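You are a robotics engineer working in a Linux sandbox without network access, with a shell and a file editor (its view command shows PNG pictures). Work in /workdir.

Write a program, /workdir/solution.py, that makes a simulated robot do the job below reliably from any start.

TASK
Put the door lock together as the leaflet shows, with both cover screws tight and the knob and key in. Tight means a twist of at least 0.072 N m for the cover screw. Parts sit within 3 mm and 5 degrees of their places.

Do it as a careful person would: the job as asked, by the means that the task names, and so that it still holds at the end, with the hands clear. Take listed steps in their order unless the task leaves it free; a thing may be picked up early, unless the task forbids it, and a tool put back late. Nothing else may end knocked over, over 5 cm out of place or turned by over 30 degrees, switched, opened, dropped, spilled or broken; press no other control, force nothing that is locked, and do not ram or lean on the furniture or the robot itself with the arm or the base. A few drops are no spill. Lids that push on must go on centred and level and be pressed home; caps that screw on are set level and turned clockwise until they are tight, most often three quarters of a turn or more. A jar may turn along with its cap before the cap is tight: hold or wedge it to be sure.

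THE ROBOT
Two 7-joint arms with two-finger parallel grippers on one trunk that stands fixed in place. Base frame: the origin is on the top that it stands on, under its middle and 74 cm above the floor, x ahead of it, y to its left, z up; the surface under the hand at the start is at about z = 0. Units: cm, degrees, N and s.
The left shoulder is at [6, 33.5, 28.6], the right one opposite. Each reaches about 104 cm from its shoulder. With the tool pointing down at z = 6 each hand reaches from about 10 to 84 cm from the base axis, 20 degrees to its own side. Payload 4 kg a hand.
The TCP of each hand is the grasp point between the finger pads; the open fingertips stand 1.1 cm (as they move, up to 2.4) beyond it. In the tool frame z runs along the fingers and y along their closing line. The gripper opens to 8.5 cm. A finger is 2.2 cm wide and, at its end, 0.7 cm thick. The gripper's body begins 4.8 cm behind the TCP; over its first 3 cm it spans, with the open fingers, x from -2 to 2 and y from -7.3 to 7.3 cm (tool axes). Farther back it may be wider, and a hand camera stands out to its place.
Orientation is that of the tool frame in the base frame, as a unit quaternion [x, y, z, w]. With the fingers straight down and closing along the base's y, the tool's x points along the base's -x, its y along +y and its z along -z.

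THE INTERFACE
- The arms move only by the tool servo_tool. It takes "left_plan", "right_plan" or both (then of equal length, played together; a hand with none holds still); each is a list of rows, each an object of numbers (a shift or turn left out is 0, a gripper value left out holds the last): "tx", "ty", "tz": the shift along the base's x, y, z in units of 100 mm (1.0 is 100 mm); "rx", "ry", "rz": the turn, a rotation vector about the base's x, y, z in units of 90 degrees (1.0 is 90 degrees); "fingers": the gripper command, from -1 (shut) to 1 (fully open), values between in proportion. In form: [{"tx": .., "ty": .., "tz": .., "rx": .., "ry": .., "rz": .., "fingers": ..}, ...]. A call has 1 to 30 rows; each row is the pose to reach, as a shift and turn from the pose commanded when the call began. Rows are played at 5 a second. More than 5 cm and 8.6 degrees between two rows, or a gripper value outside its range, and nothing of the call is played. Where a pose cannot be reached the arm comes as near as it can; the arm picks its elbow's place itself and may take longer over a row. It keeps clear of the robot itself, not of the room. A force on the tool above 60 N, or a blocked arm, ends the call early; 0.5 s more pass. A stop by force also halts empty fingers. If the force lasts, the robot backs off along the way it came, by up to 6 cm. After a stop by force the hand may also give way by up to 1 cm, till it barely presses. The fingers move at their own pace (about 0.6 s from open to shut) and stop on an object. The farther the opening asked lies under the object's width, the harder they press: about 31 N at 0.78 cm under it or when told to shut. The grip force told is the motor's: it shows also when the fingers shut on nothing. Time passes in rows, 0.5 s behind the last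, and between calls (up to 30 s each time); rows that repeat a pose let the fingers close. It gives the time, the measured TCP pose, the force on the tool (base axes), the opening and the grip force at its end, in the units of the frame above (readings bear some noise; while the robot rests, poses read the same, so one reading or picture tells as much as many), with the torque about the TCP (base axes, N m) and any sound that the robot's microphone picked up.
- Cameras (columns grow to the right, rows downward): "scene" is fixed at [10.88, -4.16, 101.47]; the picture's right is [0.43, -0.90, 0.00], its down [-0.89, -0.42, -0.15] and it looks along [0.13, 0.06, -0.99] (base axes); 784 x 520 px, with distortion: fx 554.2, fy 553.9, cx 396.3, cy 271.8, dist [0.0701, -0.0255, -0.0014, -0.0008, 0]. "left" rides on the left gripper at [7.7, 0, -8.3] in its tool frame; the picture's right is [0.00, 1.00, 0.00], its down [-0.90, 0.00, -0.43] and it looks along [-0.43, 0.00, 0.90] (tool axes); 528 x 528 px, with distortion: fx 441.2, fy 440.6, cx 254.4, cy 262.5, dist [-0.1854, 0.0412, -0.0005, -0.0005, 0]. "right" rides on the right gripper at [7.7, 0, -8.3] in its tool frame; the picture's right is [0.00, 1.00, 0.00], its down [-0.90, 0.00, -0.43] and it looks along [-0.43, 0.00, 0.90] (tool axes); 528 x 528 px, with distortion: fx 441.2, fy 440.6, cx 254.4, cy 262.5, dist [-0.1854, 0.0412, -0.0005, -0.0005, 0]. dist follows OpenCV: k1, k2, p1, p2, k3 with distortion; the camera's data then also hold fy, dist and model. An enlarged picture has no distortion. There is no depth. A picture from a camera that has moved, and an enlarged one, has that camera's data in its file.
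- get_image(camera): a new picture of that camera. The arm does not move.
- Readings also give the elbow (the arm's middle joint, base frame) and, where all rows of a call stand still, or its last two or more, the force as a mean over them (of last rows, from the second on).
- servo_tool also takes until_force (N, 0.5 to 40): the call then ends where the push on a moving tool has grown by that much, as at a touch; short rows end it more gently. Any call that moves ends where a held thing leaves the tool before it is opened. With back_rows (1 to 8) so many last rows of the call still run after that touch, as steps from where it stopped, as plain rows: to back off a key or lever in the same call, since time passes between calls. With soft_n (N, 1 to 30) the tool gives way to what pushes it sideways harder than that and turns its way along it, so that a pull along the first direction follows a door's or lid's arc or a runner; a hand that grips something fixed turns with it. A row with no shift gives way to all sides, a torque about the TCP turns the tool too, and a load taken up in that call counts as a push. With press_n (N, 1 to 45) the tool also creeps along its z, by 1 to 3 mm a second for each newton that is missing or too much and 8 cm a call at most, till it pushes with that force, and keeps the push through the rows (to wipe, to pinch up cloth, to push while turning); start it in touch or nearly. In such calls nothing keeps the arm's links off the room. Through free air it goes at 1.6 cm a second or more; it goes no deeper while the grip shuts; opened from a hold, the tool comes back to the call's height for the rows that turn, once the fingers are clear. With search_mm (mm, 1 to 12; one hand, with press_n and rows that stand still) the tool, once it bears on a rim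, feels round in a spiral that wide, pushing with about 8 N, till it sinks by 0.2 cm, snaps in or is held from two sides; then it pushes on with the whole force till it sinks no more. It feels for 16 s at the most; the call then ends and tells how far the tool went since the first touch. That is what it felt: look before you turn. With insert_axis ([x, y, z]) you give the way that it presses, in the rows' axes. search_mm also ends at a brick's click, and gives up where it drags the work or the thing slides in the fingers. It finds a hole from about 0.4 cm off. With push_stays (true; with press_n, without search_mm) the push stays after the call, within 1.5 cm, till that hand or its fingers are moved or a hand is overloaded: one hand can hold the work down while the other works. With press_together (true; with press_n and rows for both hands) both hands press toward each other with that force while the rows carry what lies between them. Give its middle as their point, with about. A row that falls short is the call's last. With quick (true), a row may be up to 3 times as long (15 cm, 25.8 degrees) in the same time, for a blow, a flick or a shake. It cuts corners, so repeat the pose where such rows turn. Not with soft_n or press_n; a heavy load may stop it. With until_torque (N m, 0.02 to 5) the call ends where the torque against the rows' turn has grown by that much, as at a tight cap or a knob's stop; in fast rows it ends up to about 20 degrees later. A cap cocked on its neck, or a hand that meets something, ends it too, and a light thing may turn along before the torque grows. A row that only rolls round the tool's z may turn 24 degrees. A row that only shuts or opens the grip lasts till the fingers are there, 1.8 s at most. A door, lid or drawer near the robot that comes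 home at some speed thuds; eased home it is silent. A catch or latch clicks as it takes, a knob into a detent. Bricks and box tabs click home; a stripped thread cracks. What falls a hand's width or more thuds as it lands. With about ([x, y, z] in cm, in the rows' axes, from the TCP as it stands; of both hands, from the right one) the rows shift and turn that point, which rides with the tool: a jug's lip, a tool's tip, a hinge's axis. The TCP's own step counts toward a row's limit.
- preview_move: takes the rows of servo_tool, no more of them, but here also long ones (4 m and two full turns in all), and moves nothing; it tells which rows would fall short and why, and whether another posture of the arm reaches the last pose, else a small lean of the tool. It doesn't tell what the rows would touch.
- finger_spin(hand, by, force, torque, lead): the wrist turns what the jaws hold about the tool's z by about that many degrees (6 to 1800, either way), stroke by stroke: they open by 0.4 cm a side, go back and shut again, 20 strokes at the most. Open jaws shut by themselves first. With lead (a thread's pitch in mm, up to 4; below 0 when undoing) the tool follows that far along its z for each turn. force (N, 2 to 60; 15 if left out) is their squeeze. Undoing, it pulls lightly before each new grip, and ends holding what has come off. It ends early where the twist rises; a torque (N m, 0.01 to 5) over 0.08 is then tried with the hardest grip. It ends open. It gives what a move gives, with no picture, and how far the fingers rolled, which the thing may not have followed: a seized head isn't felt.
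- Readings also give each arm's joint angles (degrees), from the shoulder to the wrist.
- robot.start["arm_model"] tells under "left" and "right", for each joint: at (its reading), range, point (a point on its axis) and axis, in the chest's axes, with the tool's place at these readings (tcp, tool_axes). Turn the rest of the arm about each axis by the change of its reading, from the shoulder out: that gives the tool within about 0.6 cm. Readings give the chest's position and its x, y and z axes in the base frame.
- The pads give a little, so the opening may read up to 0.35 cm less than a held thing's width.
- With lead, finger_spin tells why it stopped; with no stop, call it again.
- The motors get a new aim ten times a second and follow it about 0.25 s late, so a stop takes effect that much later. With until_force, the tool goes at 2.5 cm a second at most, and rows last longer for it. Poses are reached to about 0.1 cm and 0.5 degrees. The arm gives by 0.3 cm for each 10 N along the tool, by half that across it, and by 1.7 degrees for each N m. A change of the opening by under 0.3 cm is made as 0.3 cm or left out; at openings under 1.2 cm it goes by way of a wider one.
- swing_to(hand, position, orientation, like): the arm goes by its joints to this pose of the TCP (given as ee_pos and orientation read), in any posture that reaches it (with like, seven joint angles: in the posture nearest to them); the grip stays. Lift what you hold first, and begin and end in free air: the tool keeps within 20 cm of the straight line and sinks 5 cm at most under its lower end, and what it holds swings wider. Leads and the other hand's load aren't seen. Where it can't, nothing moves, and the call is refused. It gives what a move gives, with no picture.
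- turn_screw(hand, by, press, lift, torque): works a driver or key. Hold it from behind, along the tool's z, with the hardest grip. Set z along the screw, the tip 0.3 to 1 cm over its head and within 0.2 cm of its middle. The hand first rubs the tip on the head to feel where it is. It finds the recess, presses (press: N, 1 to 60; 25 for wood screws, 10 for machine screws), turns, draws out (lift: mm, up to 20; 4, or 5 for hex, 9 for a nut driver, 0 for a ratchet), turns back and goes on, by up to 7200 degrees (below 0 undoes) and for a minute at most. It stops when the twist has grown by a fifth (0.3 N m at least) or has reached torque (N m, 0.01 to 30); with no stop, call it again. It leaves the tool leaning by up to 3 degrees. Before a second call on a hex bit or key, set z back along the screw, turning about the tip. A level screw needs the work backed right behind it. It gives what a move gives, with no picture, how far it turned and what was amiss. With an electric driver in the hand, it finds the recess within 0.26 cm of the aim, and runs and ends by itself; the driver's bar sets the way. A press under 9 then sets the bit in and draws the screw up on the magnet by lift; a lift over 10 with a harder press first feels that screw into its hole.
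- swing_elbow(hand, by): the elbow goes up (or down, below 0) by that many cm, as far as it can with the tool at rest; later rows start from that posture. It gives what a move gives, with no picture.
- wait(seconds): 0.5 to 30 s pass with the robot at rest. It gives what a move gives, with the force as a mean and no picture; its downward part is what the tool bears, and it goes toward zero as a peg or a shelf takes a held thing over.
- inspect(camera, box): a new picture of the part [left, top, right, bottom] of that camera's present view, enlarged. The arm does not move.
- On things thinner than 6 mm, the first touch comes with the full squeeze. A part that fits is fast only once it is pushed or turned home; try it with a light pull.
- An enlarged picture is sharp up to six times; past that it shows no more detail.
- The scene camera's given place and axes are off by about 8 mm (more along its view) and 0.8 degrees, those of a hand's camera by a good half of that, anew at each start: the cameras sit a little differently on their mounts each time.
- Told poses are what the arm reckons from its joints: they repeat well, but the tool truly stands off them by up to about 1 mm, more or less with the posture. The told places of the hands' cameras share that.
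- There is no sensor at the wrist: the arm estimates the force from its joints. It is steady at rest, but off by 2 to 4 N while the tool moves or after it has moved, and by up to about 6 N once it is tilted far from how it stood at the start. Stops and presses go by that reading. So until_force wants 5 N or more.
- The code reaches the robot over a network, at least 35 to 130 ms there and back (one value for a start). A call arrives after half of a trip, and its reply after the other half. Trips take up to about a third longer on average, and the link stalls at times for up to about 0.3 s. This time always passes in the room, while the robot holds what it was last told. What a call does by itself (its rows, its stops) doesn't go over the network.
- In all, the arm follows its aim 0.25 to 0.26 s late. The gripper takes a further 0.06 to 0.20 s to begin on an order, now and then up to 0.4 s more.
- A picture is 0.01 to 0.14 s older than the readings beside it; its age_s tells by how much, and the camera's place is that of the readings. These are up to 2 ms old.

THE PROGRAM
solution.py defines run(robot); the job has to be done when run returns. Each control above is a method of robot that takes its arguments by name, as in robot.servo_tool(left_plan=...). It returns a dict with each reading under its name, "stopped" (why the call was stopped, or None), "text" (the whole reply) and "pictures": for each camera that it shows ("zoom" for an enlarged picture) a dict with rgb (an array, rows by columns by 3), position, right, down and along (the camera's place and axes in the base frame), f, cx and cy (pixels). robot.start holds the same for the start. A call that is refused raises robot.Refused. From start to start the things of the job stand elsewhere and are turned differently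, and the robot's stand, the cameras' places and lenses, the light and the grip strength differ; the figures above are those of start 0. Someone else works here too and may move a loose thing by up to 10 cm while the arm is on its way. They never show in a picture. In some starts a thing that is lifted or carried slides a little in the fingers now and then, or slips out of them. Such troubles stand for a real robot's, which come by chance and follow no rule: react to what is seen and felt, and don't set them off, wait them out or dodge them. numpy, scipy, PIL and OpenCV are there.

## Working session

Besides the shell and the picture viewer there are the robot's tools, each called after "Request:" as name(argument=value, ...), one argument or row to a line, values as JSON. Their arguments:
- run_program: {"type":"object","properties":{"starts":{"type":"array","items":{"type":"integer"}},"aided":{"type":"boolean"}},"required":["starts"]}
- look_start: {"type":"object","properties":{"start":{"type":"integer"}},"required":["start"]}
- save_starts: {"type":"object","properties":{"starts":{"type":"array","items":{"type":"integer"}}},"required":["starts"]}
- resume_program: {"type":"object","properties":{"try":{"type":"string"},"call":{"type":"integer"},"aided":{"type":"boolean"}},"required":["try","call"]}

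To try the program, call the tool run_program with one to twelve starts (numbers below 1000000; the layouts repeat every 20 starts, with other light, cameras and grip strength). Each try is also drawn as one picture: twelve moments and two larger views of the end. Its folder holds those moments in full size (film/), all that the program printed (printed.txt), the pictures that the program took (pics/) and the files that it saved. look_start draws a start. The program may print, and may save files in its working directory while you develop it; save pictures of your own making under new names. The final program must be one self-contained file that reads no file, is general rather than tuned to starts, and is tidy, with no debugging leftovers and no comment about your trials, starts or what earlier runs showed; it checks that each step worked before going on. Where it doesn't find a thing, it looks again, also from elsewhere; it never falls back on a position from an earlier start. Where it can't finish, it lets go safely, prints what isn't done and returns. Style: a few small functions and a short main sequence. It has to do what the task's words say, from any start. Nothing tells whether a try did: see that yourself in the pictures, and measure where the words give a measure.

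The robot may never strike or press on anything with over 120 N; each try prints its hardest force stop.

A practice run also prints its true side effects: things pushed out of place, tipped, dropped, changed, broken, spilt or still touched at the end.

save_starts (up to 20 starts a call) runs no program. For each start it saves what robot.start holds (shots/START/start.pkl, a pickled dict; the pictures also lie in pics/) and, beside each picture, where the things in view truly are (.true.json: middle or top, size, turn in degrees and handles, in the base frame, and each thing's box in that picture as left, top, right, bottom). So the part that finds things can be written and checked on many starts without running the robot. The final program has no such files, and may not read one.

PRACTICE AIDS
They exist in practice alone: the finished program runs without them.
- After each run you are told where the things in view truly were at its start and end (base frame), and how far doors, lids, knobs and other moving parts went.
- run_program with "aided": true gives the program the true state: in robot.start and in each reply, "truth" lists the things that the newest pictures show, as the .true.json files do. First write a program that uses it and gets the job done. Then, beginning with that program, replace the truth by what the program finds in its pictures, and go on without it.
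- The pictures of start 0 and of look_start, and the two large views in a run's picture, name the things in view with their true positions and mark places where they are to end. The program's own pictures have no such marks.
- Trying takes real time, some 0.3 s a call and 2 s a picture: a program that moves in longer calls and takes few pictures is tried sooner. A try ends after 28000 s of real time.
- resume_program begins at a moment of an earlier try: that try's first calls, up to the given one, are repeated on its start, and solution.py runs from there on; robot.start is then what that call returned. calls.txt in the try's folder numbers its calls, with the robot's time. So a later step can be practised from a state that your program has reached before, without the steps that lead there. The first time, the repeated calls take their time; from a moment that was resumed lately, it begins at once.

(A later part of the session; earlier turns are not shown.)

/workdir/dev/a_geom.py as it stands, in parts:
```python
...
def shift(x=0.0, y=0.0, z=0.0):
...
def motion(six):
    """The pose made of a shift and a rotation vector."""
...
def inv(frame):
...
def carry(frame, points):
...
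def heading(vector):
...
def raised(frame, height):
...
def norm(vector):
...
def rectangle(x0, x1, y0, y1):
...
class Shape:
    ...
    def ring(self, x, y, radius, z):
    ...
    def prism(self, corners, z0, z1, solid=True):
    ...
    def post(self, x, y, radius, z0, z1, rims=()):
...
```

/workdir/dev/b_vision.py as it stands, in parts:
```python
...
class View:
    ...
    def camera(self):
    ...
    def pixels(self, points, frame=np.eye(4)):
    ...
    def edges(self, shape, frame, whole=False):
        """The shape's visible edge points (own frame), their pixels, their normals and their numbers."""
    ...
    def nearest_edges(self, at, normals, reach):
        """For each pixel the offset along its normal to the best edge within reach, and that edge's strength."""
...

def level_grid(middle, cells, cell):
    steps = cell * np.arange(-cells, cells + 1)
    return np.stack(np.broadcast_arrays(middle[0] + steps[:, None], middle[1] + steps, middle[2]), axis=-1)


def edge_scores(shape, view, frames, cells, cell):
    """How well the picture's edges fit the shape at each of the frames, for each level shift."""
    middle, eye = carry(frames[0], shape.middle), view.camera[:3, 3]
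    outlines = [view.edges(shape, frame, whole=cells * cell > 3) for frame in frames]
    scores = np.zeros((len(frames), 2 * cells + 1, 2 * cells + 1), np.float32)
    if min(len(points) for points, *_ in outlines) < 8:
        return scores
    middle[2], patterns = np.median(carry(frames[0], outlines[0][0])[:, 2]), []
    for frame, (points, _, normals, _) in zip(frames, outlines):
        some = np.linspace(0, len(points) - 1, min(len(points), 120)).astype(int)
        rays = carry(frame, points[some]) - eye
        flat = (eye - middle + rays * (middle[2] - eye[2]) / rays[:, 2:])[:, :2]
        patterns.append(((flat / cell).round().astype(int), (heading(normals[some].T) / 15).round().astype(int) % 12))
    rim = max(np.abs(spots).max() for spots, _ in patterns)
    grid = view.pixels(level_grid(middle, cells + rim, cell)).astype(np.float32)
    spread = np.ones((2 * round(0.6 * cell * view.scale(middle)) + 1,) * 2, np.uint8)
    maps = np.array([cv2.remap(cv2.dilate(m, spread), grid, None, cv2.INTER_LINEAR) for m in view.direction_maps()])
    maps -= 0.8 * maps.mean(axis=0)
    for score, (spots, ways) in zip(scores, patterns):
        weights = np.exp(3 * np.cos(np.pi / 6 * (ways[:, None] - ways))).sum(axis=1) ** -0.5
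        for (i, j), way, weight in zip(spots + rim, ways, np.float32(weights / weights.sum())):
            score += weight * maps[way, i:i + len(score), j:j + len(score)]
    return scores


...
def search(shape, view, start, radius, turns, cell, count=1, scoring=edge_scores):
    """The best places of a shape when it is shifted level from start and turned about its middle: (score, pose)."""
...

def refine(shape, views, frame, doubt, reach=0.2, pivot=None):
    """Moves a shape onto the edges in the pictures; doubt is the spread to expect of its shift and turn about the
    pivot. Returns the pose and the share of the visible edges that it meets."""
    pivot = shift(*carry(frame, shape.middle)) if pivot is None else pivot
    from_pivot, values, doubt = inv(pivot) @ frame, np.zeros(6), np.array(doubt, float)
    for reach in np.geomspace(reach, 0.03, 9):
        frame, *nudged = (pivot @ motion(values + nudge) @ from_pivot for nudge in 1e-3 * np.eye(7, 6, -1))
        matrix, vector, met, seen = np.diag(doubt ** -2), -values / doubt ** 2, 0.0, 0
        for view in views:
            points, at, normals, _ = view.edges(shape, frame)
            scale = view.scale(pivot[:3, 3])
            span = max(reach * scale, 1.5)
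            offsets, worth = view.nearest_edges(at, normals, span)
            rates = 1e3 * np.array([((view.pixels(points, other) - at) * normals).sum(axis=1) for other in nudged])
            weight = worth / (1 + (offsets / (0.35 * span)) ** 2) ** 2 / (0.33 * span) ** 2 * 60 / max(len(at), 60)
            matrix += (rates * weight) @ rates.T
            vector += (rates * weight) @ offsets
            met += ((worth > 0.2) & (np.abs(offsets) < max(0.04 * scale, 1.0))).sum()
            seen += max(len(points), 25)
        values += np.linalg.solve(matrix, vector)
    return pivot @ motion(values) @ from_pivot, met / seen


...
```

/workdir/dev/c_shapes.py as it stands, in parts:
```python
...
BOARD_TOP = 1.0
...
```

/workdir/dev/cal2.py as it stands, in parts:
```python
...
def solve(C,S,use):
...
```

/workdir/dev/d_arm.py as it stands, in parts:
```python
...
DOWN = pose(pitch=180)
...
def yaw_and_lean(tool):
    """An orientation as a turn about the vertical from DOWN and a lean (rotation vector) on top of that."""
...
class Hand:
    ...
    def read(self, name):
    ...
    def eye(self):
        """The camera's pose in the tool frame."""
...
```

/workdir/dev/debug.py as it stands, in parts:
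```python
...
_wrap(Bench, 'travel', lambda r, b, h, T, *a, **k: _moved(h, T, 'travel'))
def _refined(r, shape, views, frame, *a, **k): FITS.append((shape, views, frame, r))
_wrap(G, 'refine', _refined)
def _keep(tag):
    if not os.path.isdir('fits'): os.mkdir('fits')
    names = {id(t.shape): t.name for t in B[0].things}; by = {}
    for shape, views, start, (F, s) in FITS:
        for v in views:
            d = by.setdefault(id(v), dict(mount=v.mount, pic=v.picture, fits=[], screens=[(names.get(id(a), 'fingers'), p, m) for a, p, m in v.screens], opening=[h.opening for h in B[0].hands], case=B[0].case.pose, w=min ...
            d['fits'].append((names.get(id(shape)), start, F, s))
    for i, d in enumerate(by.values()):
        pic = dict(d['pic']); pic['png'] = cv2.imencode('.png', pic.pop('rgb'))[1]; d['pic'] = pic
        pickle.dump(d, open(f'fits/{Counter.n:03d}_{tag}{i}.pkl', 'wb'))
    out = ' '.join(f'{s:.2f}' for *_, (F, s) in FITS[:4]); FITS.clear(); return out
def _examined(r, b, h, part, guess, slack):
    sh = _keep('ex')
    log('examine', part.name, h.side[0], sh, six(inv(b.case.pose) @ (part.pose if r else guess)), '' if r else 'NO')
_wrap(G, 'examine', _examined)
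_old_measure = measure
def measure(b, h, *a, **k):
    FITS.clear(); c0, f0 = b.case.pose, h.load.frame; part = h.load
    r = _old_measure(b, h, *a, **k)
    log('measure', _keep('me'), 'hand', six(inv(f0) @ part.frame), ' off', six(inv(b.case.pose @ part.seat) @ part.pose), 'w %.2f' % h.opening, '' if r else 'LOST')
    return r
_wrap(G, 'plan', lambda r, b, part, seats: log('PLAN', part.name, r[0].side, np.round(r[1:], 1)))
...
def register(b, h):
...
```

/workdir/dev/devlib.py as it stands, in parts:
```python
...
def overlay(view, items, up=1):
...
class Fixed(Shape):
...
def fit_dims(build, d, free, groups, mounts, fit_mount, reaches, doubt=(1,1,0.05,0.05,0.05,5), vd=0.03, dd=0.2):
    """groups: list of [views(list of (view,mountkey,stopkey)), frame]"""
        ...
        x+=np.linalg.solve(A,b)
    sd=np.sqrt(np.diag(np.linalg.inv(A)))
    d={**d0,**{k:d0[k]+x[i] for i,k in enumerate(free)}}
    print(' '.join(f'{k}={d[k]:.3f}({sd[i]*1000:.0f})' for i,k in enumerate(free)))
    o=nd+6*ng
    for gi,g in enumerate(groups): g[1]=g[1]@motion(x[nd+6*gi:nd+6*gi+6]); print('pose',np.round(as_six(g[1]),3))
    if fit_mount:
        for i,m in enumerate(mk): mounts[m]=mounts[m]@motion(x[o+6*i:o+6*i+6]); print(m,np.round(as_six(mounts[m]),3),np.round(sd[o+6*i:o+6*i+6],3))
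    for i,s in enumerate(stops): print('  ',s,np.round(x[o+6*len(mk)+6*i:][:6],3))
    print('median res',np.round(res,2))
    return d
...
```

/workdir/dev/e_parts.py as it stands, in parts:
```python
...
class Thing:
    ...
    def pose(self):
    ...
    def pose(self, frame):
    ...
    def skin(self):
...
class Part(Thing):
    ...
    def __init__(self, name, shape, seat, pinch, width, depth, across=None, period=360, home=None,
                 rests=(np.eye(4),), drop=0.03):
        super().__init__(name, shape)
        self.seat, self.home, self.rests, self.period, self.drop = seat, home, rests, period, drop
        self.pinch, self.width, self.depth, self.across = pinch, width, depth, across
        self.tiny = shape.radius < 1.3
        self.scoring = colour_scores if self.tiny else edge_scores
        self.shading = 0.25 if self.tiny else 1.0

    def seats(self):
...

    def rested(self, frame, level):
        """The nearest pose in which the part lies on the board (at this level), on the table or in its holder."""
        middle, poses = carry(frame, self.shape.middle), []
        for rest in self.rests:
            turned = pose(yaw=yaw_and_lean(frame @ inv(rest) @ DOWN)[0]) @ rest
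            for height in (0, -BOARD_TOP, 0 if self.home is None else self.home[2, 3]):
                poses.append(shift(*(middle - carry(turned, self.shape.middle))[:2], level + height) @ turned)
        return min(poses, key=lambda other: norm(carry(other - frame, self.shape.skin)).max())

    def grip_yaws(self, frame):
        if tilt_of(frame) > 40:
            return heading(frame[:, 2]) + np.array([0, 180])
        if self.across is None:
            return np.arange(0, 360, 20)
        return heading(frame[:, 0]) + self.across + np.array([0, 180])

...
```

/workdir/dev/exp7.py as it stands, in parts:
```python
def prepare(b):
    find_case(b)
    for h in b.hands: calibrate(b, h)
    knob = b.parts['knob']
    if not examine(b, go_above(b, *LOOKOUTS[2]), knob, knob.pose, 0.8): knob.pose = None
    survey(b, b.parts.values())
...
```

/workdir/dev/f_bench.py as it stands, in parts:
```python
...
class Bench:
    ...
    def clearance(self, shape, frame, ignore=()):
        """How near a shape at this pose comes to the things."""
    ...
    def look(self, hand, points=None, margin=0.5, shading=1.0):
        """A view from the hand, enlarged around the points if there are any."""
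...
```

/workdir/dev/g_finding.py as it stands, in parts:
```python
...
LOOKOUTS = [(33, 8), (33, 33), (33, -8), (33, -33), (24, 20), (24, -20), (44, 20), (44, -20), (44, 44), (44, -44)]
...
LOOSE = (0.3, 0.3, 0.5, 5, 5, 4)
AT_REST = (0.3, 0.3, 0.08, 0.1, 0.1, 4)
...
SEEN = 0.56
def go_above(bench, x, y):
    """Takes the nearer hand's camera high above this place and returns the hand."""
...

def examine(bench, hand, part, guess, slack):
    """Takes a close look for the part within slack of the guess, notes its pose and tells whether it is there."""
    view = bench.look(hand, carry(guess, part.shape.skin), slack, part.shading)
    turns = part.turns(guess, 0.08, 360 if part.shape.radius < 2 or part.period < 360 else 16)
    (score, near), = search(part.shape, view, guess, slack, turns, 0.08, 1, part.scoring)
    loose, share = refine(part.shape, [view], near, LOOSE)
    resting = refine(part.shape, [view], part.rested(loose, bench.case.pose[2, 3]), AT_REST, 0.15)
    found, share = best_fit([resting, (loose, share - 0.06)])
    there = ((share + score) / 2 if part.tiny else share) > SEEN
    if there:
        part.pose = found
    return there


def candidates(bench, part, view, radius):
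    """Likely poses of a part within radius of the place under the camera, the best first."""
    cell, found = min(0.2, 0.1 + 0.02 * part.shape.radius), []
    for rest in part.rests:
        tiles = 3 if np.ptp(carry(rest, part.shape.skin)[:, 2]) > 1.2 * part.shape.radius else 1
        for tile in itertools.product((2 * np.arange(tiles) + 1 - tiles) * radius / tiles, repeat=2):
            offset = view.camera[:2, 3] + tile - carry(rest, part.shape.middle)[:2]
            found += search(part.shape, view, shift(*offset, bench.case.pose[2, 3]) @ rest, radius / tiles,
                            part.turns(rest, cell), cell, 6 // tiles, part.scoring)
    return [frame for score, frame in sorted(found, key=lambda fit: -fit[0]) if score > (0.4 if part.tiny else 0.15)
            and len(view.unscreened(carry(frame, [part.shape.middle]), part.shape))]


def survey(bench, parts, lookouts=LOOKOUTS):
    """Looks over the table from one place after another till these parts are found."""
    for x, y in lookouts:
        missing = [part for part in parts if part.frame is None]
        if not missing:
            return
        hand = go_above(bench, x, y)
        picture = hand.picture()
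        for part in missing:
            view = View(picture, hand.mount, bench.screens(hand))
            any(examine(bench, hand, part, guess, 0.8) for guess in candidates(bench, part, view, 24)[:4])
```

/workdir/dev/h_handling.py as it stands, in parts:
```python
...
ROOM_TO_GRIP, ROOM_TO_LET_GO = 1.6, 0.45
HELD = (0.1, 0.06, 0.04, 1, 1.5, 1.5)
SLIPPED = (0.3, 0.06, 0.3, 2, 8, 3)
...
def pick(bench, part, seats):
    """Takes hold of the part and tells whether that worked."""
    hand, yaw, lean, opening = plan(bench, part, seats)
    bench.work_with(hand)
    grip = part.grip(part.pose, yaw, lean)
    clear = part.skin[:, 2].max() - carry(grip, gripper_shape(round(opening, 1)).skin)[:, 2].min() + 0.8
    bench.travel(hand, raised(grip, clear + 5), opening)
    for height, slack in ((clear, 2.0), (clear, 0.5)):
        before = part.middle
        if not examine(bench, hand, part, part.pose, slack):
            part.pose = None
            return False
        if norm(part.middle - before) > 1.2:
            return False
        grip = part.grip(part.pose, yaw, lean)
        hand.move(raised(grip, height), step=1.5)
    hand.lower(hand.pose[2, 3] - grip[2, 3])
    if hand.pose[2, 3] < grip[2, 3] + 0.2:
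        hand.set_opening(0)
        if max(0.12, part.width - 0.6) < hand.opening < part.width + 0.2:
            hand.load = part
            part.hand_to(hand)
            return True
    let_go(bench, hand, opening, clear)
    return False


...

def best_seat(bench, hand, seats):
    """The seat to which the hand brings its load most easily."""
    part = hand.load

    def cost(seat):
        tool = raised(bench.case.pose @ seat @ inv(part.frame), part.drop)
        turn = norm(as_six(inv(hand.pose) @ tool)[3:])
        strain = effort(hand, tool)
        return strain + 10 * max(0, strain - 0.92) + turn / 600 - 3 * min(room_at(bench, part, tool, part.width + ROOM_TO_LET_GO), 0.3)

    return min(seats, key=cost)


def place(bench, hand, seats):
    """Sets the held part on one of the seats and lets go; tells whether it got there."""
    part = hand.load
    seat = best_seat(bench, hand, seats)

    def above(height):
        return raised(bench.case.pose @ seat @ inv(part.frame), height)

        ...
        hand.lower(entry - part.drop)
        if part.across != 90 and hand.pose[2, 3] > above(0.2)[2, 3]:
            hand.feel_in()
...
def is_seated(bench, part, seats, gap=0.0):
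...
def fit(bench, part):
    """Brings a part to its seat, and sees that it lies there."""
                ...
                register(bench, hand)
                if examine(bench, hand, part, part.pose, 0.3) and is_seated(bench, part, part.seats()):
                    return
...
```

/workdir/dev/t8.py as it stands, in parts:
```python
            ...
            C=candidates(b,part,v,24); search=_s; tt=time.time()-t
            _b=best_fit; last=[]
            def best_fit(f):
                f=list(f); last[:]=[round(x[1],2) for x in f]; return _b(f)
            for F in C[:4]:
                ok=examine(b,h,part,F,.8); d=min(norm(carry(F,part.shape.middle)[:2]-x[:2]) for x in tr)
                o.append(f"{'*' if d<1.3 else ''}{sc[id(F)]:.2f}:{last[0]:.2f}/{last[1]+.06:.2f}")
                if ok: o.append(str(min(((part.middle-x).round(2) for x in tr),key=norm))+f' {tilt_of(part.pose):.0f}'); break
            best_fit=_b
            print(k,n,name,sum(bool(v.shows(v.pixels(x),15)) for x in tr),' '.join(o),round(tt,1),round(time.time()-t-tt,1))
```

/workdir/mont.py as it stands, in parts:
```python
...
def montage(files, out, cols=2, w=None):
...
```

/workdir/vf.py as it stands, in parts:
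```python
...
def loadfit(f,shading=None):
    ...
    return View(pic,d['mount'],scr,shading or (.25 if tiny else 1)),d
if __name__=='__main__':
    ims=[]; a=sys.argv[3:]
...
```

```bash
cd /workdir && sed -n '/ready/,$p' runs/012_start0/log.txt | cut -c1-170; sed -n '/ready/,$p' runs/012_start6/log.txt | cut -c1-150 | head -32
```

```text
[50] ===== ready t 112.7
[50] PLAN dead bolt right [230.5 -10.    4.2]
[53] examine dead bolt r 0.80 0.57 -13.27 20.05 0.00 | -2.6 -6.5 138.8 
[55] examine dead bolt r 0.92 0.43 -13.34 19.99 0.11 | -2.9 -8.5 138.8 
[57] lower 1.50 True went [-0.01 -0.03 -1.51] F [ 0.  -0.4  1.5]
[58] pick True w [8.51, 2.59]
[61]  reg 0.80 0.80 -0.03 -0.02 0.04 | -0.0 0.0 -0.0
[62] measure 0.48 hand -0.12 0.06 -0.02 | 0.2 -0.1 -0.6  off -0.01 0.09 4.10 | -0.1 -0.2 -0.2 w 2.59 
[65]  reg 0.71 0.71 -0.01 -0.00 0.03 | -0.0 -0.0 -0.1
[66] measure 0.73 hand -0.05 -0.03 0.05 | -0.1 -0.3 -0.0  off -0.07 -0.06 2.56 | 0.1 0.2 -0.1 w 2.59 
[69] lower 2.57 True went [-0.02  0.01 -2.57] F [-1.1  0.2  1.1]
[70]  reg 0.73 0.73 -0.02 0.02 -0.02 | -0.0 -0.0 0.0
[71] measure 0.72 hand -0.01 -0.03 0.05 | -0.1 0.3 0.1  off -0.01 -0.03 0.02 | 0.0 0.5 0.4 w 2.59 
[74]  reg 0.79 0.79 0.01 -0.02 -0.03 | -0.0 0.0 0.0
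[75] examine dead bolt r 0.87 0.73 -2.39 0.10 0.20 | 0.9 0.4 0.3 
[75] ===== deadbolt t 148.0
[75] PLAN lever 1 left [89.9  0.   3.8]
[81] examine lever 1 l 0.88 0.88 4.42 30.99 0.84 | -0.0 0.0 -0.1 
[83] examine lever 1 l 0.87 0.88 4.46 30.97 0.85 | -0.0 0.0 -0.0 
[85] lower 1.12 True went [-0.03  0.02 -1.09] F [-0.2 -1.6 -0.1]
[86] pick True w [2.21, 3.04]
[87]   STOP servo_tool stopped in row 5 (left hand): the held thing left the tool; the commanded pose is now the 
[87] travel l [31.6 -4.3  7.9] err 29.22 0.4 [ 15  27   0 124   0  28  75] drift 1
[88]  reg 0.00 0.00 -0.00 0.00 0.00 | 0.0 0.0 -0.0
[89] measure 0.11 hand 0.03 -0.01 -0.00 | -0.0 0.2 0.4  off 7.38 28.26 3.11 | 0.1 -0.1 0.0 w 0.00 LOST
[89] PLAN lever 1 left [90.2  0.   3.8]
[91] examine lever 1 l 0.06 0.18 5.03 28.29 10.01 | 0.2 -0.1 0.4 NO
[91] pick False w [3.81, 3.04]
[93] ===== ready t 208.5
[93] PLAN dead bolt right [175.8   0.    4.2]
[96] examine dead bolt r 0.53 0.49 -16.94 19.13 -0.99 | 9.2 -9.8 -93.6 NO
[96] pick False w [8.51, 4.16]
[102] examine dead bolt l 0.65 0.64 -16.61 19.12 -0.99 | 9.2 -9.8 -93.6 
[102] PLAN dead bolt right [175.8   0.    4.2]
[106] examine dead bolt r 0.52 0.51 -16.61 19.12 -0.99 | 9.2 -9.8 -93.6 NO
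[106] pick False w [8.51, 4.16]
[112] examine dead bolt l 0.65 0.60 -16.33 19.10 -0.99 | 9.2 -9.8 -93.6 
[112] PLAN dead bolt right [175.8   0.    4.2]
[116] examine dead bolt r 0.52 0.49 -16.33 19.10 -0.99 | 9.2 -9.8 -93.6 NO
[116] pick False w [8.51, 4.16]
[122] examine dead bolt l 0.60 0.57 -16.98 19.13 -1.00 | 9.2 -9.8 -93.6 
[122] PLAN dead bolt right [175.9   0.    4.2]
[126] examine dead bolt r 0.55 0.51 -16.98 19.13 -1.00 | 9.2 -9.8 -93.6 NO
[126] pick False w [8.51, 4.16]
[132] examine dead bolt l 0.55 0.55 -16.81 19.15 -1.00 | 9.2 -9.9 -93.8 NO
[133] examine dead bolt l 0.96 0.85 -16.82 19.09 -0.37 | 0.4 0.5 -93.5 
[133] PLAN dead bolt left [-3.7  0.   4.2]
[136] examine dead bolt l 0.96 0.90 -16.63 18.97 -0.07 | -1.8 0.1 -93.4 
[138] examine dead bolt l 0.91 0.89 -16.59 19.00 -0.07 | -0.0 0.0 -93.4 
[140] lower 1.53 True went [ 0.04  0.09 -1.48] F [-1.2  0.3  0. ]
[141] pick True w [2.59, 4.16]
[143]  reg 0.85 0.85 -0.04 -0.02 -0.01 | -0.0 0.0 -0.0
[144] measure 0.47 hand 0.02 -0.02 0.09 | -0.6 -0.1 -0.1  off 0.00 -0.03 4.25 | -1.1 0.0 -0.3 w 2.59 
[147]  reg 0.82 0.82 0.00 -0.01 0.05 | -0.0 0.0 -0.0
[148] measure 0.87 hand 0.08 0.03 0.02 | -0.5 -0.1 0.6  off 0.10 -0.02 2.57 | -0.5 0.2 0.8 w 2.59 
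[151] lower 2.57 True went [-0.01  0.02 -2.52] F [-0.4 -0.5 -1.3]
[152]  reg 0.80 0.80 0.01 -0.01 -0.03 | -0.0 -0.0 0.0
[153] measure 0.91 hand 0.04 0.02 -0.13 | 0.6 -0.1 0.3  off -0.04 0.07 -0.02 | 0.7 0.0 -0.0 w 2.59 
[156]  reg 0.86 0.86 -0.01 0.02 0.02 | -0.0 0.0 0.0
[157] examine dead bolt l 0.80 0.86 -2.45 0.03 0.04 | 0.0 0.0 -0.3 
```

```bash
cd /workdir && cat > dev/dimfit.py <<'EOF'
"""fit(source with {name} fields, values, groups of (files, thing name))"""
sys_path=__import__('sys').path; sys_path.append('/workdir')
exec(open('/workdir/vf.py').read().split("if __name__")[0])
def groups_of(name, specs, use=None):
    out=[]
    for files in specs:
        views=[]
        for f in files:
            v,d=loadfit(f); F,s=max(((F,s) for n,_,F,s in d['fits'] if n and n.startswith(name)),key=lambda a:a[1])
            v.screens=[x for x,(n,_,_) in zip(v.screens,d['screens']) if not n.startswith(name)]
            v.told=v.told@v.mount; views.append((v,'m',f))
        out.append([views,F])
    return out
def pairs(pattern, name):
    """the two looks before each successful pick"""
    out=[]
    for log in sorted(glob.glob(pattern+'/log.txt')):
        L=open(log).read().split('\n'); run=log[:-8]
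        for i,l in enumerate(L):
            if 'pick True' in l:
                ex=[x for x in L[max(0,i-5):i] if 'examine '+name in x and 'NO' not in x][-2:]
                if len(ex)==2: out.append([f"{run}/fits/{int(x[1:x.index(']')]):03d}_ex0.pkl" for x in ex])
    return out
def run_fit(build,d,free,G,reaches=(.15,.12,.1,.08,.06,.05,.04,.03,.03),doubt=(.3,.3,.3,2,2,2),show=True):
    d=fit_dims(build,d,free,G,{'m':np.eye(4)},False,reaches,doubt=doubt,vd=0.008)
    Fixed.counts=None; sh=build(d,Shape)
    if show: montage([overlay(v,[(sh,F)],2) for views,F in G for v,_,_ in views][:6],'/workdir/tmp/m.png',3,520)
    return d
EOF
sed -i "s/    for i,s in enumerate(stops): print('  ',s,np.round(x\[o+6\*len(mk)+6\*i:\]\[:6\],3))//" dev/devlib.py
cat > dev/fb.py <<'EOF'
exec(open('/workdir/dev/dimfit.py').read())
def build(d,S):
    s=S(0.15)
    s.prism(rectangle(-d['tw'],d['tw'],-d['t0'],d['h0']),d['tz0'],d['tz1'])
    s.prism(rectangle(-d['hw'],d['hw'],d['h0'],d['h1']),0,d['hz'])
    s.ring(0,0,d['hr'],d['tz1'])
    s.post(0,d['sy'],d['sr'],d['tz1'],d['sz'],rims=[d['sz']])
    return s
d=dict(tw=.99,t0=.99,h0=6.3,tz0=0.0,tz1=.3,hw=1.29,h1=9.2,hz=1.68,hr=.325,sy=3,sr=.2,sz=1.5)
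P=pairs('/workdir/runs/01[02]_*','dead bolt'); print(len(P))
run_fit(build,d,list(d),groups_of('dead bolt',P))
EOF
python3 dev/fb.py
```

```text
5
tw=0.975(2) t0=0.970(6) h0=6.234(14) tz0=0.240(10) tz1=0.241(10) hw=1.282(3) h1=9.144(19) hz=1.645(10) hr=0.332(3) sy=3.000(9) sr=0.200(2) sz=1.421(12)
pose [ 17.232  16.556   0.149  -0.345  -0.753 125.465]
pose [31.51  -6.369  1.587 -0.599  0.057 -0.148]
pose [ 20.645  13.608   1.373  -3.69   -9.724 138.583]
pose [ 17.48   12.605   1.282  -0.772   0.414 -93.58 ]
pose [31.585 -6.408  1.646 -0.27   0.006 -0.088]
median res [0.18 0.13 0.09 0.11 0.14 0.16 0.13 0.18 0.14 0.15]
```

```bash
cd /workdir && python3 vf.py 2 760 runs/012_start0/fits/055_ex0.pkl runs/012_start6/fits/138_ex0.pkl runs/012_start0/fits/075_ex0.pkl runs/012_start6/fits/096_ex0.pkl
```

```text
(no output)
```

View /workdir/tmp/m.png

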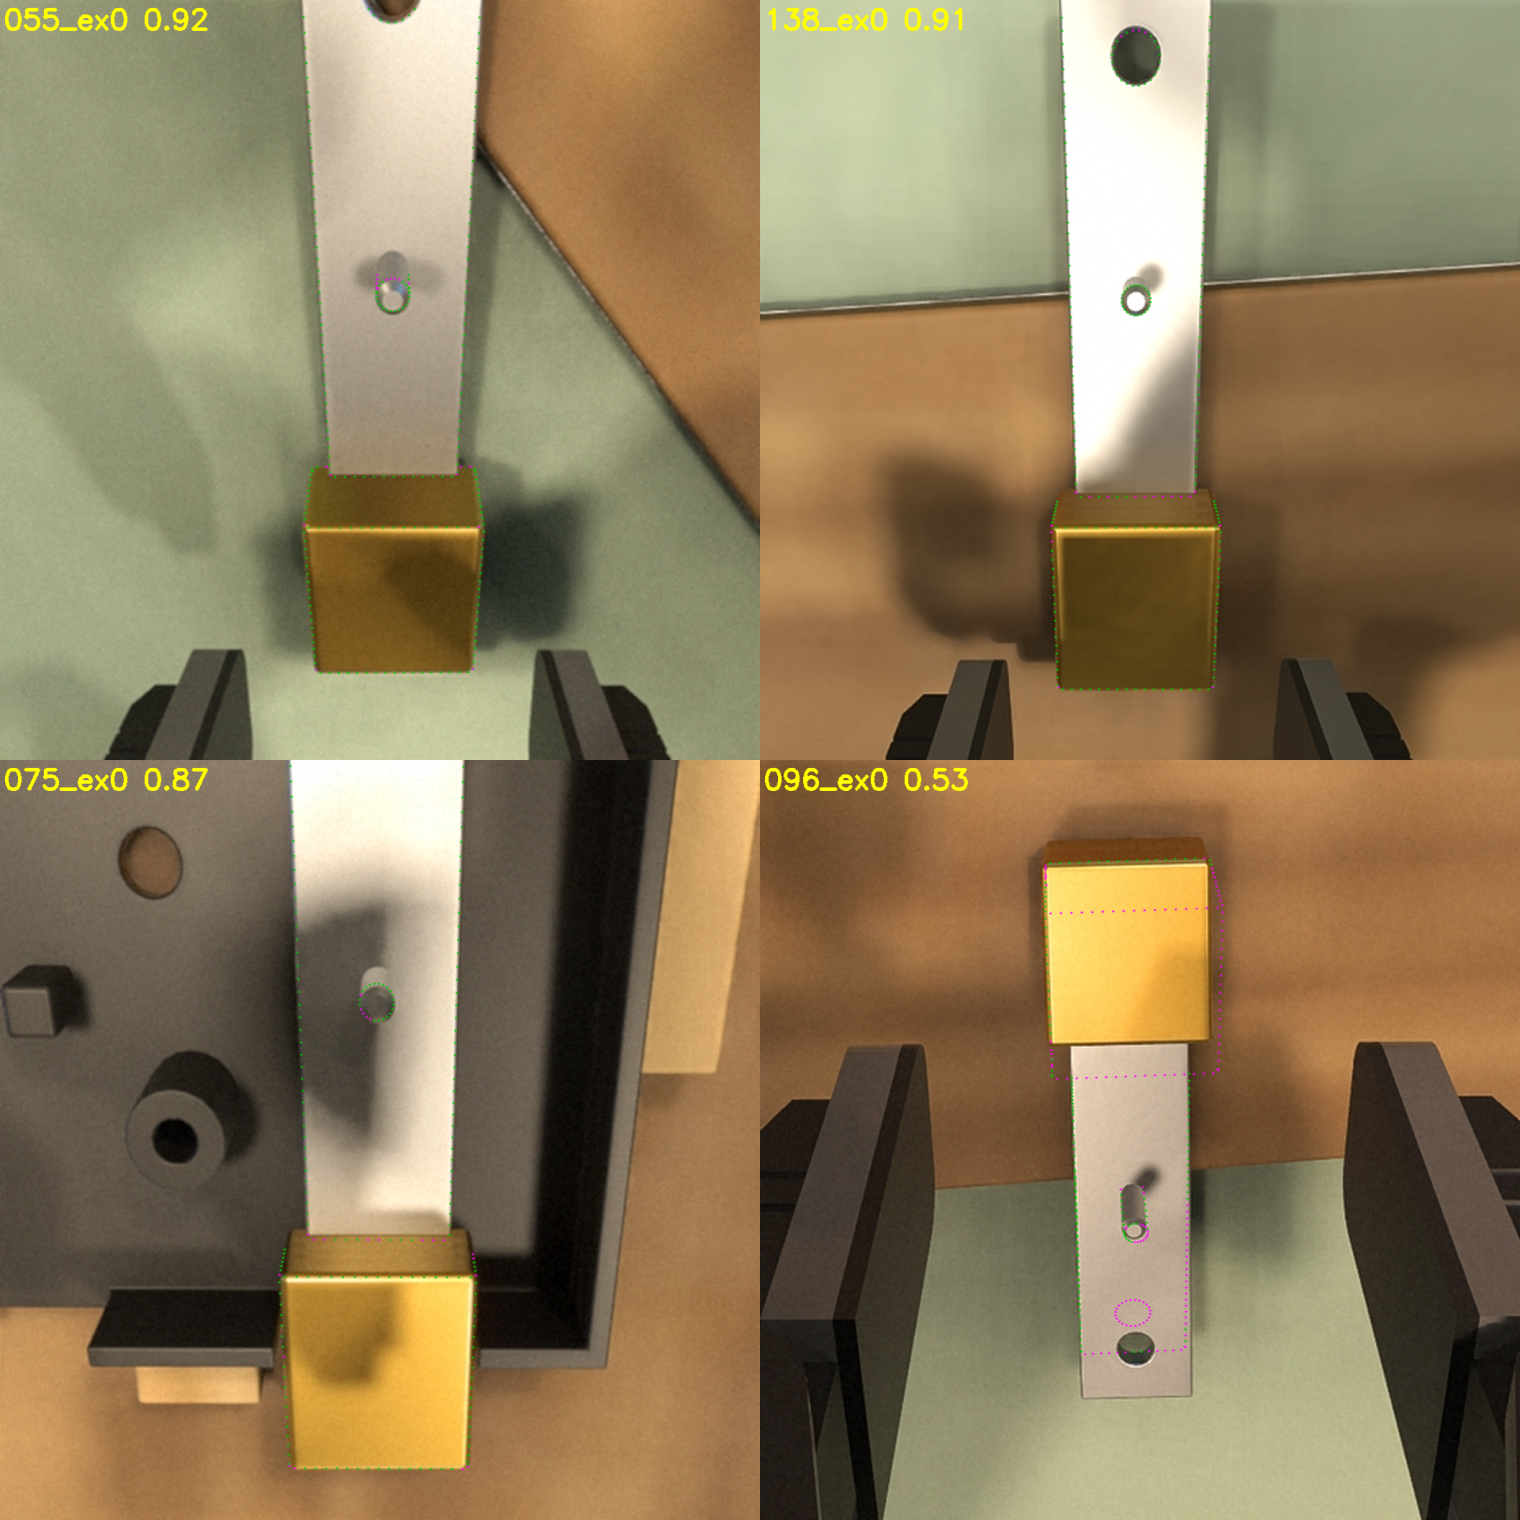

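```bash
cd /workdir && python3 - <<'EOF'
p='/workdir/dev/b_vision.py'; s=open(p).read()
s=s.replace('''def level_grid(''','''def balance(normals):
    """Weights for edge points that keep the most common direction from outvoting the others."""
    double = (normals @ (1, 1j)) ** 2
    weights = np.exp(3 * np.outer(double, double[::len(double) // 60 + 1].conj()).real).sum(axis=1) ** -0.6
    return weights / weights.sum()


def level_grid(''')
s=s.replace('''        patterns.append(((flat / cell).round().astype(int), (heading(normals[some].T) / 15).round().astype(int) % 12))
    rim = max(np.abs(spots).max() for spots, _ in patterns)''','''        patterns.append(((flat / cell).round().astype(int), normals[some]))
    rim = max(np.abs(spots).max() for spots, _ in patterns)''')
s=s.replace('''    for score, (spots, ways) in zip(scores, patterns):
        weights = np.exp(3 * np.cos(np.pi / 6 * (ways[:, None] - ways))).sum(axis=1) ** -0.5
        for (i, j), way, weight in zip(spots + rim, ways, np.float32(weights / weights.sum())):''','''    for score, (spots, normals) in zip(scores, patterns):
        ways = (heading(normals.T) / 15).round().astype(int) % 12
        for (i, j), way, weight in zip(spots + rim, ways, np.float32(balance(normals))):''')
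a=s.index('def refine('); 
s=s[:a]+'''def refine(shape, view, frame, doubt, reach=0.2, pivot=None):
    """Moves a shape onto the edges in the picture; doubt is the spread to expect of its shift and turn about the
    pivot. Returns the pose and the share of the visible edges that it meets."""
    pivot = shift(*carry(frame, shape.middle)) if pivot is None else pivot
    from_pivot, values, doubt = inv(pivot) @ frame, np.zeros(6), np.array(doubt, float)
    scale = view.scale(pivot[:3, 3])
    for span in np.maximum(np.geomspace(reach, 0.03, 9) * scale, 1.5):
        frame, *nudged = (pivot @ motion(values + nudge) @ from_pivot for nudge in 1e-3 * np.eye(7, 6, -1))
        points, at, normals, _ = view.edges(shape, frame)
        if len(points) < 12:
            return frame, 0.0
        offsets, worth = view.nearest_edges(at, normals, span)
        rates = 1e3 * np.array([((view.pixels(points, other) - at) * normals).sum(axis=1) for other in nudged])
        weights = balance(normals)
        pull = rates * 60 * weights * worth / (1 + (offsets / (0.35 * span)) ** 2) ** 2 / (0.33 * span) ** 2
        values += np.linalg.solve(pull @ rates.T + np.diag(doubt ** -2), pull @ offsets - values / doubt ** 2)
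    met = (worth > 0.2) & (np.abs(offsets) < max(0.04 * scale, 1.0))
    return pivot @ motion(values) @ from_pivot, weights[met].sum() * min(1, len(points) / 25)


def best_fit(fits):
    return max(fits, key=lambda fit: fit[1])


def locate(shape, view, starts, radius, turns, doubt):
    """Searches around each of the starts and refines what it finds: the best pose and its share."""
    found = [search(shape, view, start, radius, turns, 0.1)[0][1] for start in starts]
    return best_fit(refine(shape, view, frame, doubt) for frame in found)


def rock(shape, view, fit, doubt):
    """Tries to better a poor fit with the shape tipped each way, and nearer to or farther from the camera."""
    for size in (1.0, 0.5):
        frame, share = fit
        if not 0.25 < share < 0.75:
            break
        middle = carry(frame, shape.middle)
        ray = (middle - view.camera[:3, 3]) / norm(middle - view.camera[:3, 3])
        starts = [shift(*(middle + size * depth * ray)) @ motion([0, 0, 0, *(size * tip @ frame[:3, :2].T)])
                  @ shift(*-middle) @ frame
                  for depth, tip in itertools.product((-0.8, 0, 0.8), 12 * np.r_[np.eye(2), -np.eye(2), [(0, 0)]])]
        fit = best_fit([fit, locate(shape, view, starts, 0.8, [0], doubt)])
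    return fit
'''
open(p,'w').write(s)

p='/workdir/dev/g_finding.py'; s=open(p).read()
s=s.replace("[view], ","view, ")
s=s.replace('''    loose, share = refine(part.shape, view, near, LOOSE)
    resting = refine(part.shape, view, part.rested(loose, bench.case.pose[2, 3]), AT_REST, 0.15)
    found, share = best_fit([resting, (loose, share - 0.06)])
''','''    loose, share = refine(part.shape, view, near, LOOSE)
    if not part.tiny:
        loose, share = rock(part.shape, view, (loose, share), LOOSE)
    resting = refine(part.shape, view, part.rested(loose, bench.case.pose[2, 3]), AT_REST, 0.15)
    found = resting[0] if resting[1] > share - 0.1 else loose
    share = max(share, resting[1])
''')
open(p,'w').write(s)

p='/workdir/dev/e_parts.py'; s=open(p).read()
a=s.index('    def rested('); b=s.index('    def grip_yaws')
s=s[:a]+'''    def rested(self, frame, level):
        """The nearest pose in which the part lies on the board (at this level) or the table, or in its places."""
        middle, poses = carry(frame, self.shape.middle), []
        places = [self.rests[0], raised(self.rests[0], -BOARD_TOP), self.seat]
        for place in places if self.home is None else places + [self.home]:
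            turned = pose(yaw=yaw_and_lean(frame @ inv(place) @ DOWN)[0]) @ place
            poses.append(shift(*(middle - carry(turned, self.shape.middle))[:2], level) @ turned)
        return min(poses, key=lambda other: norm(carry(other - frame, self.shape.skin)).max())

'''+s[b:]
open(p,'w').write(s)

p='/workdir/dev/h_handling.py'; s=open(p).read()
a=s.index('def measure('); b=s.index('def best_seat')
s=s[:a]+'''def still_held(bench, hand):
    """Tells whether the load is still between the fingers; if it has fallen, its pose is forgotten."""
    part = hand.load
    if hand.opening > max(0.12, part.width - 0.6):
        return True
    hand.load, part.holder, part.frame = None, bench.case, None
    return False


def measure(bench, hand):
    """Measures the lock and the held part from the same place and tells whether the part is still in the hand."""
    part = hand.load
    if not still_held(bench, hand):
        return False
    register(bench, hand)
    view = bench.look(hand, part.skin, 0.8, part.shading)
    pivot = hand.pose @ shift(*carry(part.frame, part.pinch))
    starts = [part.pose @ pose(yaw=turn) for turn in (range(-45, 45, 10) if part.period == 90 else [0])]
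    found, share = best_fit(refine(part.shape, view, start, HELD, reach, pivot)
                            for start in starts for reach in (0.12, 0.3))
    if share < 0.7:
        slides = itertools.product((-0.3, 0, 0.3), (0,), (0, 0.4), (0,), (-10, 0, 10), (0,))
        slid = best_fit(refine(part.shape, view, pivot @ motion(slide) @ inv(pivot) @ found, SLIPPED, 0.3, pivot)
                        for slide in slides)
        found, share = best_fit([(found, share + 0.1), slid])
    if share > 0.4:
        part.pose = found
    return True


'''+s[b:]
s=s.replace("HELD = (0.1, 0.06, 0.04, 1, 1.5, 1.5)","HELD = (0.15, 0.06, 0.04, 1, 2, 1.5)")
open(p,'w').write(s)

p='/workdir/dev/debug.py'; s=open(p).read()
s=s.replace("def _refined(r, shape, views, frame, *a, **k): FITS.append((shape, views, frame, r))","def _refined(r, shape, view, frame, *a, **k): FITS.append((shape, [view], frame, r))")
s=s.replace("""    out = ' '.join(f'{s:.2f}' for *_, (F, s) in FITS[:4]); FITS.clear(); return out""","""    S = [s for *_, (F, s) in FITS]; FITS.clear()
    return ' '.join(f'{s:.2f}' for s in S) if len(S) < 3 else f'{S[0]:.2f} ({len(S)}: {max(S):.2f}) {S[-1]:.2f}'""")
s=s.replace("""    r = _old_measure(b, h, *a, **k)
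""","""    r = _old_measure(b, h, *a, **k)
    if not r: log('LOST', part.name); return r
""")
s=s.replace("def _examined(r, b, h, part, guess, slack):\n    sh","def _examined(r, b, h, part, guess, slack):\n    FITS[:] = [f for f in FITS if f[0] is part.shape]; sh")
open(p,'w').write(s)
EOF
sed -i 's/last\[:\]=.*return _b(f)/return _b(f)/' dev/t8.py; python3 - <<'EOF'
p='/workdir/dev/t8.py'; s=open(p).read()
a=s.index("            _b=best_fit"); b=s.index("            for F in C[:4]")
s=s[:a]+"            _r=refine; last=[]\n            def refine(*a):\n                r=_r(*a); last.append(r[1]); return r\n"+s[b:]
s=s.replace("                ok=examine","                last.clear(); ok=examine").replace("{last[0]:.2f}/{last[1]+.06:.2f}","{last[0]:.2f}/{max(last):.2f}").replace("best_fit=_b","refine=_r")
open(p,'w').write(s)
EOF
python3 dev/t8.py runs/009_start29 runs/009_start32
```

```text
29 0 dead bolt 0  0.8 0.0
29 0 latch 0 0.33:0.26/0.76 [ -2.43 -27.22  -1.36] 21 0.4 1.5
29 0 follower 0 0.29:0.23/0.23 0.28:0.31/0.32 0.28:0.39/0.47 0.25:0.20/0.21 0.7 2.7
29 0 knob 1 *0.42:0.94/0.94 [ 0.03 -0.05 -0.03] 0 0.3 0.1
29 0 screw 1 2 *0.77:0.49/0.49 [-0.03 -0.08 -0.15] 86 2.3 0.4
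29 0 screw 2 2 *0.77:0.49/0.49 [-0.03 -0.08 -0.15] 86 2.1 0.4
29 1 dead bolt 0 0.40:0.29/0.44 0.39:0.30/0.39 0.35:0.29/0.44 0.31:0.22/0.22 0.7 3.2
29 1 follower 0 0.32:0.22/0.22 0.23:0.15/0.18 0.20:0.13/0.18 0.17:0.15/0.15 0.7 0.9
29 2 dead bolt 1 *0.52:0.36/0.81 [-0.01  0.15 -0.11] 0 0.9 1.4
29 2 follower 0 0.33:0.23/0.23 0.30:0.34/0.48 0.28:0.18/0.18 0.24:0.20/0.20 0.7 1.9
29 3 follower 1 0.41:0.22/0.22 *0.40:0.72/0.74 [-0.02  0.05  0.09] 0 0.7 1.5
32 0 dead bolt 1 *0.55:0.44/0.81 [-0.19  0.22 -0.7 ] 1 0.8 0.5
32 0 latch 1 *0.46:0.78/0.78 [ 0.16  0.01 -0.08] 0 0.4 0.2
32 0 follower 1 0.35:0.22/0.22 *0.33:0.76/0.76 [ 0.18 -0.02 -0.02] 0 0.7 0.4
32 0 knob 1 *0.29:0.64/0.79 [ 0.66 -0.71 -0.52] 10 0.3 0.9
32 0 screw 1 1 *0.78:0.58/0.58 [ 0.05 -0.03  0.01] 82 2.4 0.4
32 0 screw 2 1 0.59:0.25/0.27 0.54:0.32/0.32 2.4 0.8
32 1 screw 2 0 0.66:0.53/0.53 [  7.48 -30.14   0.01] 82 2.3 0.4
```

```bash
cd /workdir && python3 - <<'EOF'
p='/workdir/dev/g_finding.py'; s=open(p).read()
a=s.index('def examine('); b=s.index('def candidates')
s=s[:a]+'''def examine(bench, hand, part, guess, slack):
    """Takes a close look for the part within slack of the guess and returns its pose, or None."""
    view = bench.look(hand, carry(guess, part.shape.skin), slack, part.shading)
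    turns = part.turns(guess, 0.08, 16 if part.flat else 360)
    (score, near), = search(part.shape, view, guess, slack, turns, 0.08, 1, part.scoring)
    leaning = refine(part.shape, view, near, LOOSE)
    if part.flat:
        leaning = rock(part.shape, view, leaning, LOOSE)
    resting = refine(part.shape, view, part.rested(leaning[0] if part.flat else near, bench.case.pose[2, 3]), AT_REST)
    found, share = resting if resting[1] > leaning[1] - (0.1 if part.flat else 0.25) else leaning
    return found if ((share + score) / 2 if part.tiny else share) > SEEN else None


def has_room(bench, part, frame):
    """Whether the part could lie there without being inside something else."""
    return (frame is not None and bench.clearance(part.shape, frame, [part, bench.board]) > -0.2
            and bench.clearance(part.shape, frame, [part]) > -0.6)


'''+s[b:]
s=s.replace('''            any(examine(bench, hand, part, guess, 0.8) for guess in candidates(bench, part, view, 24)[:4])
''','''            sightings = (examine(bench, hand, part, guess, 0.8) for guess in candidates(bench, part, view, 24)[:4])
            part.pose = next((frame for frame in sightings if has_room(bench, part, frame)), None)
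''')
open(p,'w').write(s)
p='/workdir/dev/e_parts.py'; s=open(p).read()
s=s.replace("        self.tiny = shape.radius < 1.3\n","        self.tiny, self.flat = shape.radius < 1.3, np.ptp(shape.skin[:, 2]) < shape.radius\n")
open(p,'w').write(s)
p='/workdir/dev/h_handling.py'; s=open(p).read()
s=s.replace('''        if not examine(bench, hand, part, part.pose, slack):
            part.pose = None
            return False
        if norm(part.middle - before) > 1.2:''','''        part.pose = examine(bench, hand, part, part.pose, slack)
        if part.frame is None or norm(part.middle - before) > 1.2:''')
s=s.replace('''                if examine(bench, hand, part, part.pose, 0.3) and is_seated(bench, part, part.seats()):''','''                part.pose = examine(bench, hand, part, part.pose, 0.3)
                if part.frame is not None and is_seated(bench, part, part.seats()):''')
s=s.replace("if part.across != 90 and","if not part.flat and")
open(p,'w').write(s)
p='/workdir/dev/debug.py'; s=open(p).read()
s=s.replace("(part.pose if r else guess)), '' if r else 'NO')","(guess if r is None else r)), 'NO' if r is None else '')")
open(p,'w').write(s)
p='/workdir/dev/exp7.py'; s=open(p).read()
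s=s.replace("    if not examine(b, go_above(b, *LOOKOUTS[2]), knob, knob.pose, 0.8): knob.pose = None","    knob.pose = examine(b, go_above(b, *LOOKOUTS[2]), knob, knob.pose, 0.8)")
open(p,'w').write(s)
p='/workdir/dev/t8.py'; s=open(p).read()
s=s.replace("ok=examine(b,h,part,F,.8);","R=examine(b,h,part,F,.8); ok=has_room(b,part,R); part.pose=R if ok else None;")
open(p,'w').write(s)
EOF
python3 dev/t8.py runs/009_start29 runs/009_start32 | grep '\['; ./build.sh debug.py exp7.py
```

```text
29 0 knob 1 *0.42:0.94/0.94 [ 0.03 -0.05 -0.04] 0 0.3 0.1
29 0 screw 1 2 *0.77:0.49/0.49 [-0.05 -0.15  0.06] 82 2.3 0.4
29 0 screw 2 2 *0.76:0.52/0.54 [-0.04 -0.08  0.06] 82 2.1 0.4
29 2 dead bolt 1 *0.52:0.36/0.81 [ 0.    0.13 -0.08] 0 0.8 1.3
29 2 latch 1 *0.48:0.78/0.78 [0.1  0.08 0.03] 0 0.5 0.2
29 3 follower 1 0.41:0.22/0.22 *0.40:0.72/0.72 [-0.01  0.06  0.04] 0 0.7 0.5
32 0 dead bolt 1 *0.55:0.44/0.81 *0.48:0.41/0.82 *0.45:0.87/0.87 [-0.05  0.06 -0.23] 0 0.9 1.4
32 0 latch 1 *0.46:0.78/0.78 [ 0.16  0.01 -0.08] 0 0.4 0.2
32 0 follower 1 0.35:0.22/0.22 *0.33:0.76/0.76 [ 0.18 -0.02 -0.02] 0 0.7 0.5
32 0 knob 1 *0.29:0.64/0.64 [ 0.13 -0.16 -0.01] 0 0.3 0.2
32 0 screw 1 1 *0.78:0.58/0.58 [ 0.05 -0.03  0.01] 82 2.4 0.4
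32 1 screw 2 0 0.66:0.53/0.53 [  7.49 -30.13   0.01] 82 2.3 0.4
1308 ../solution.py
```

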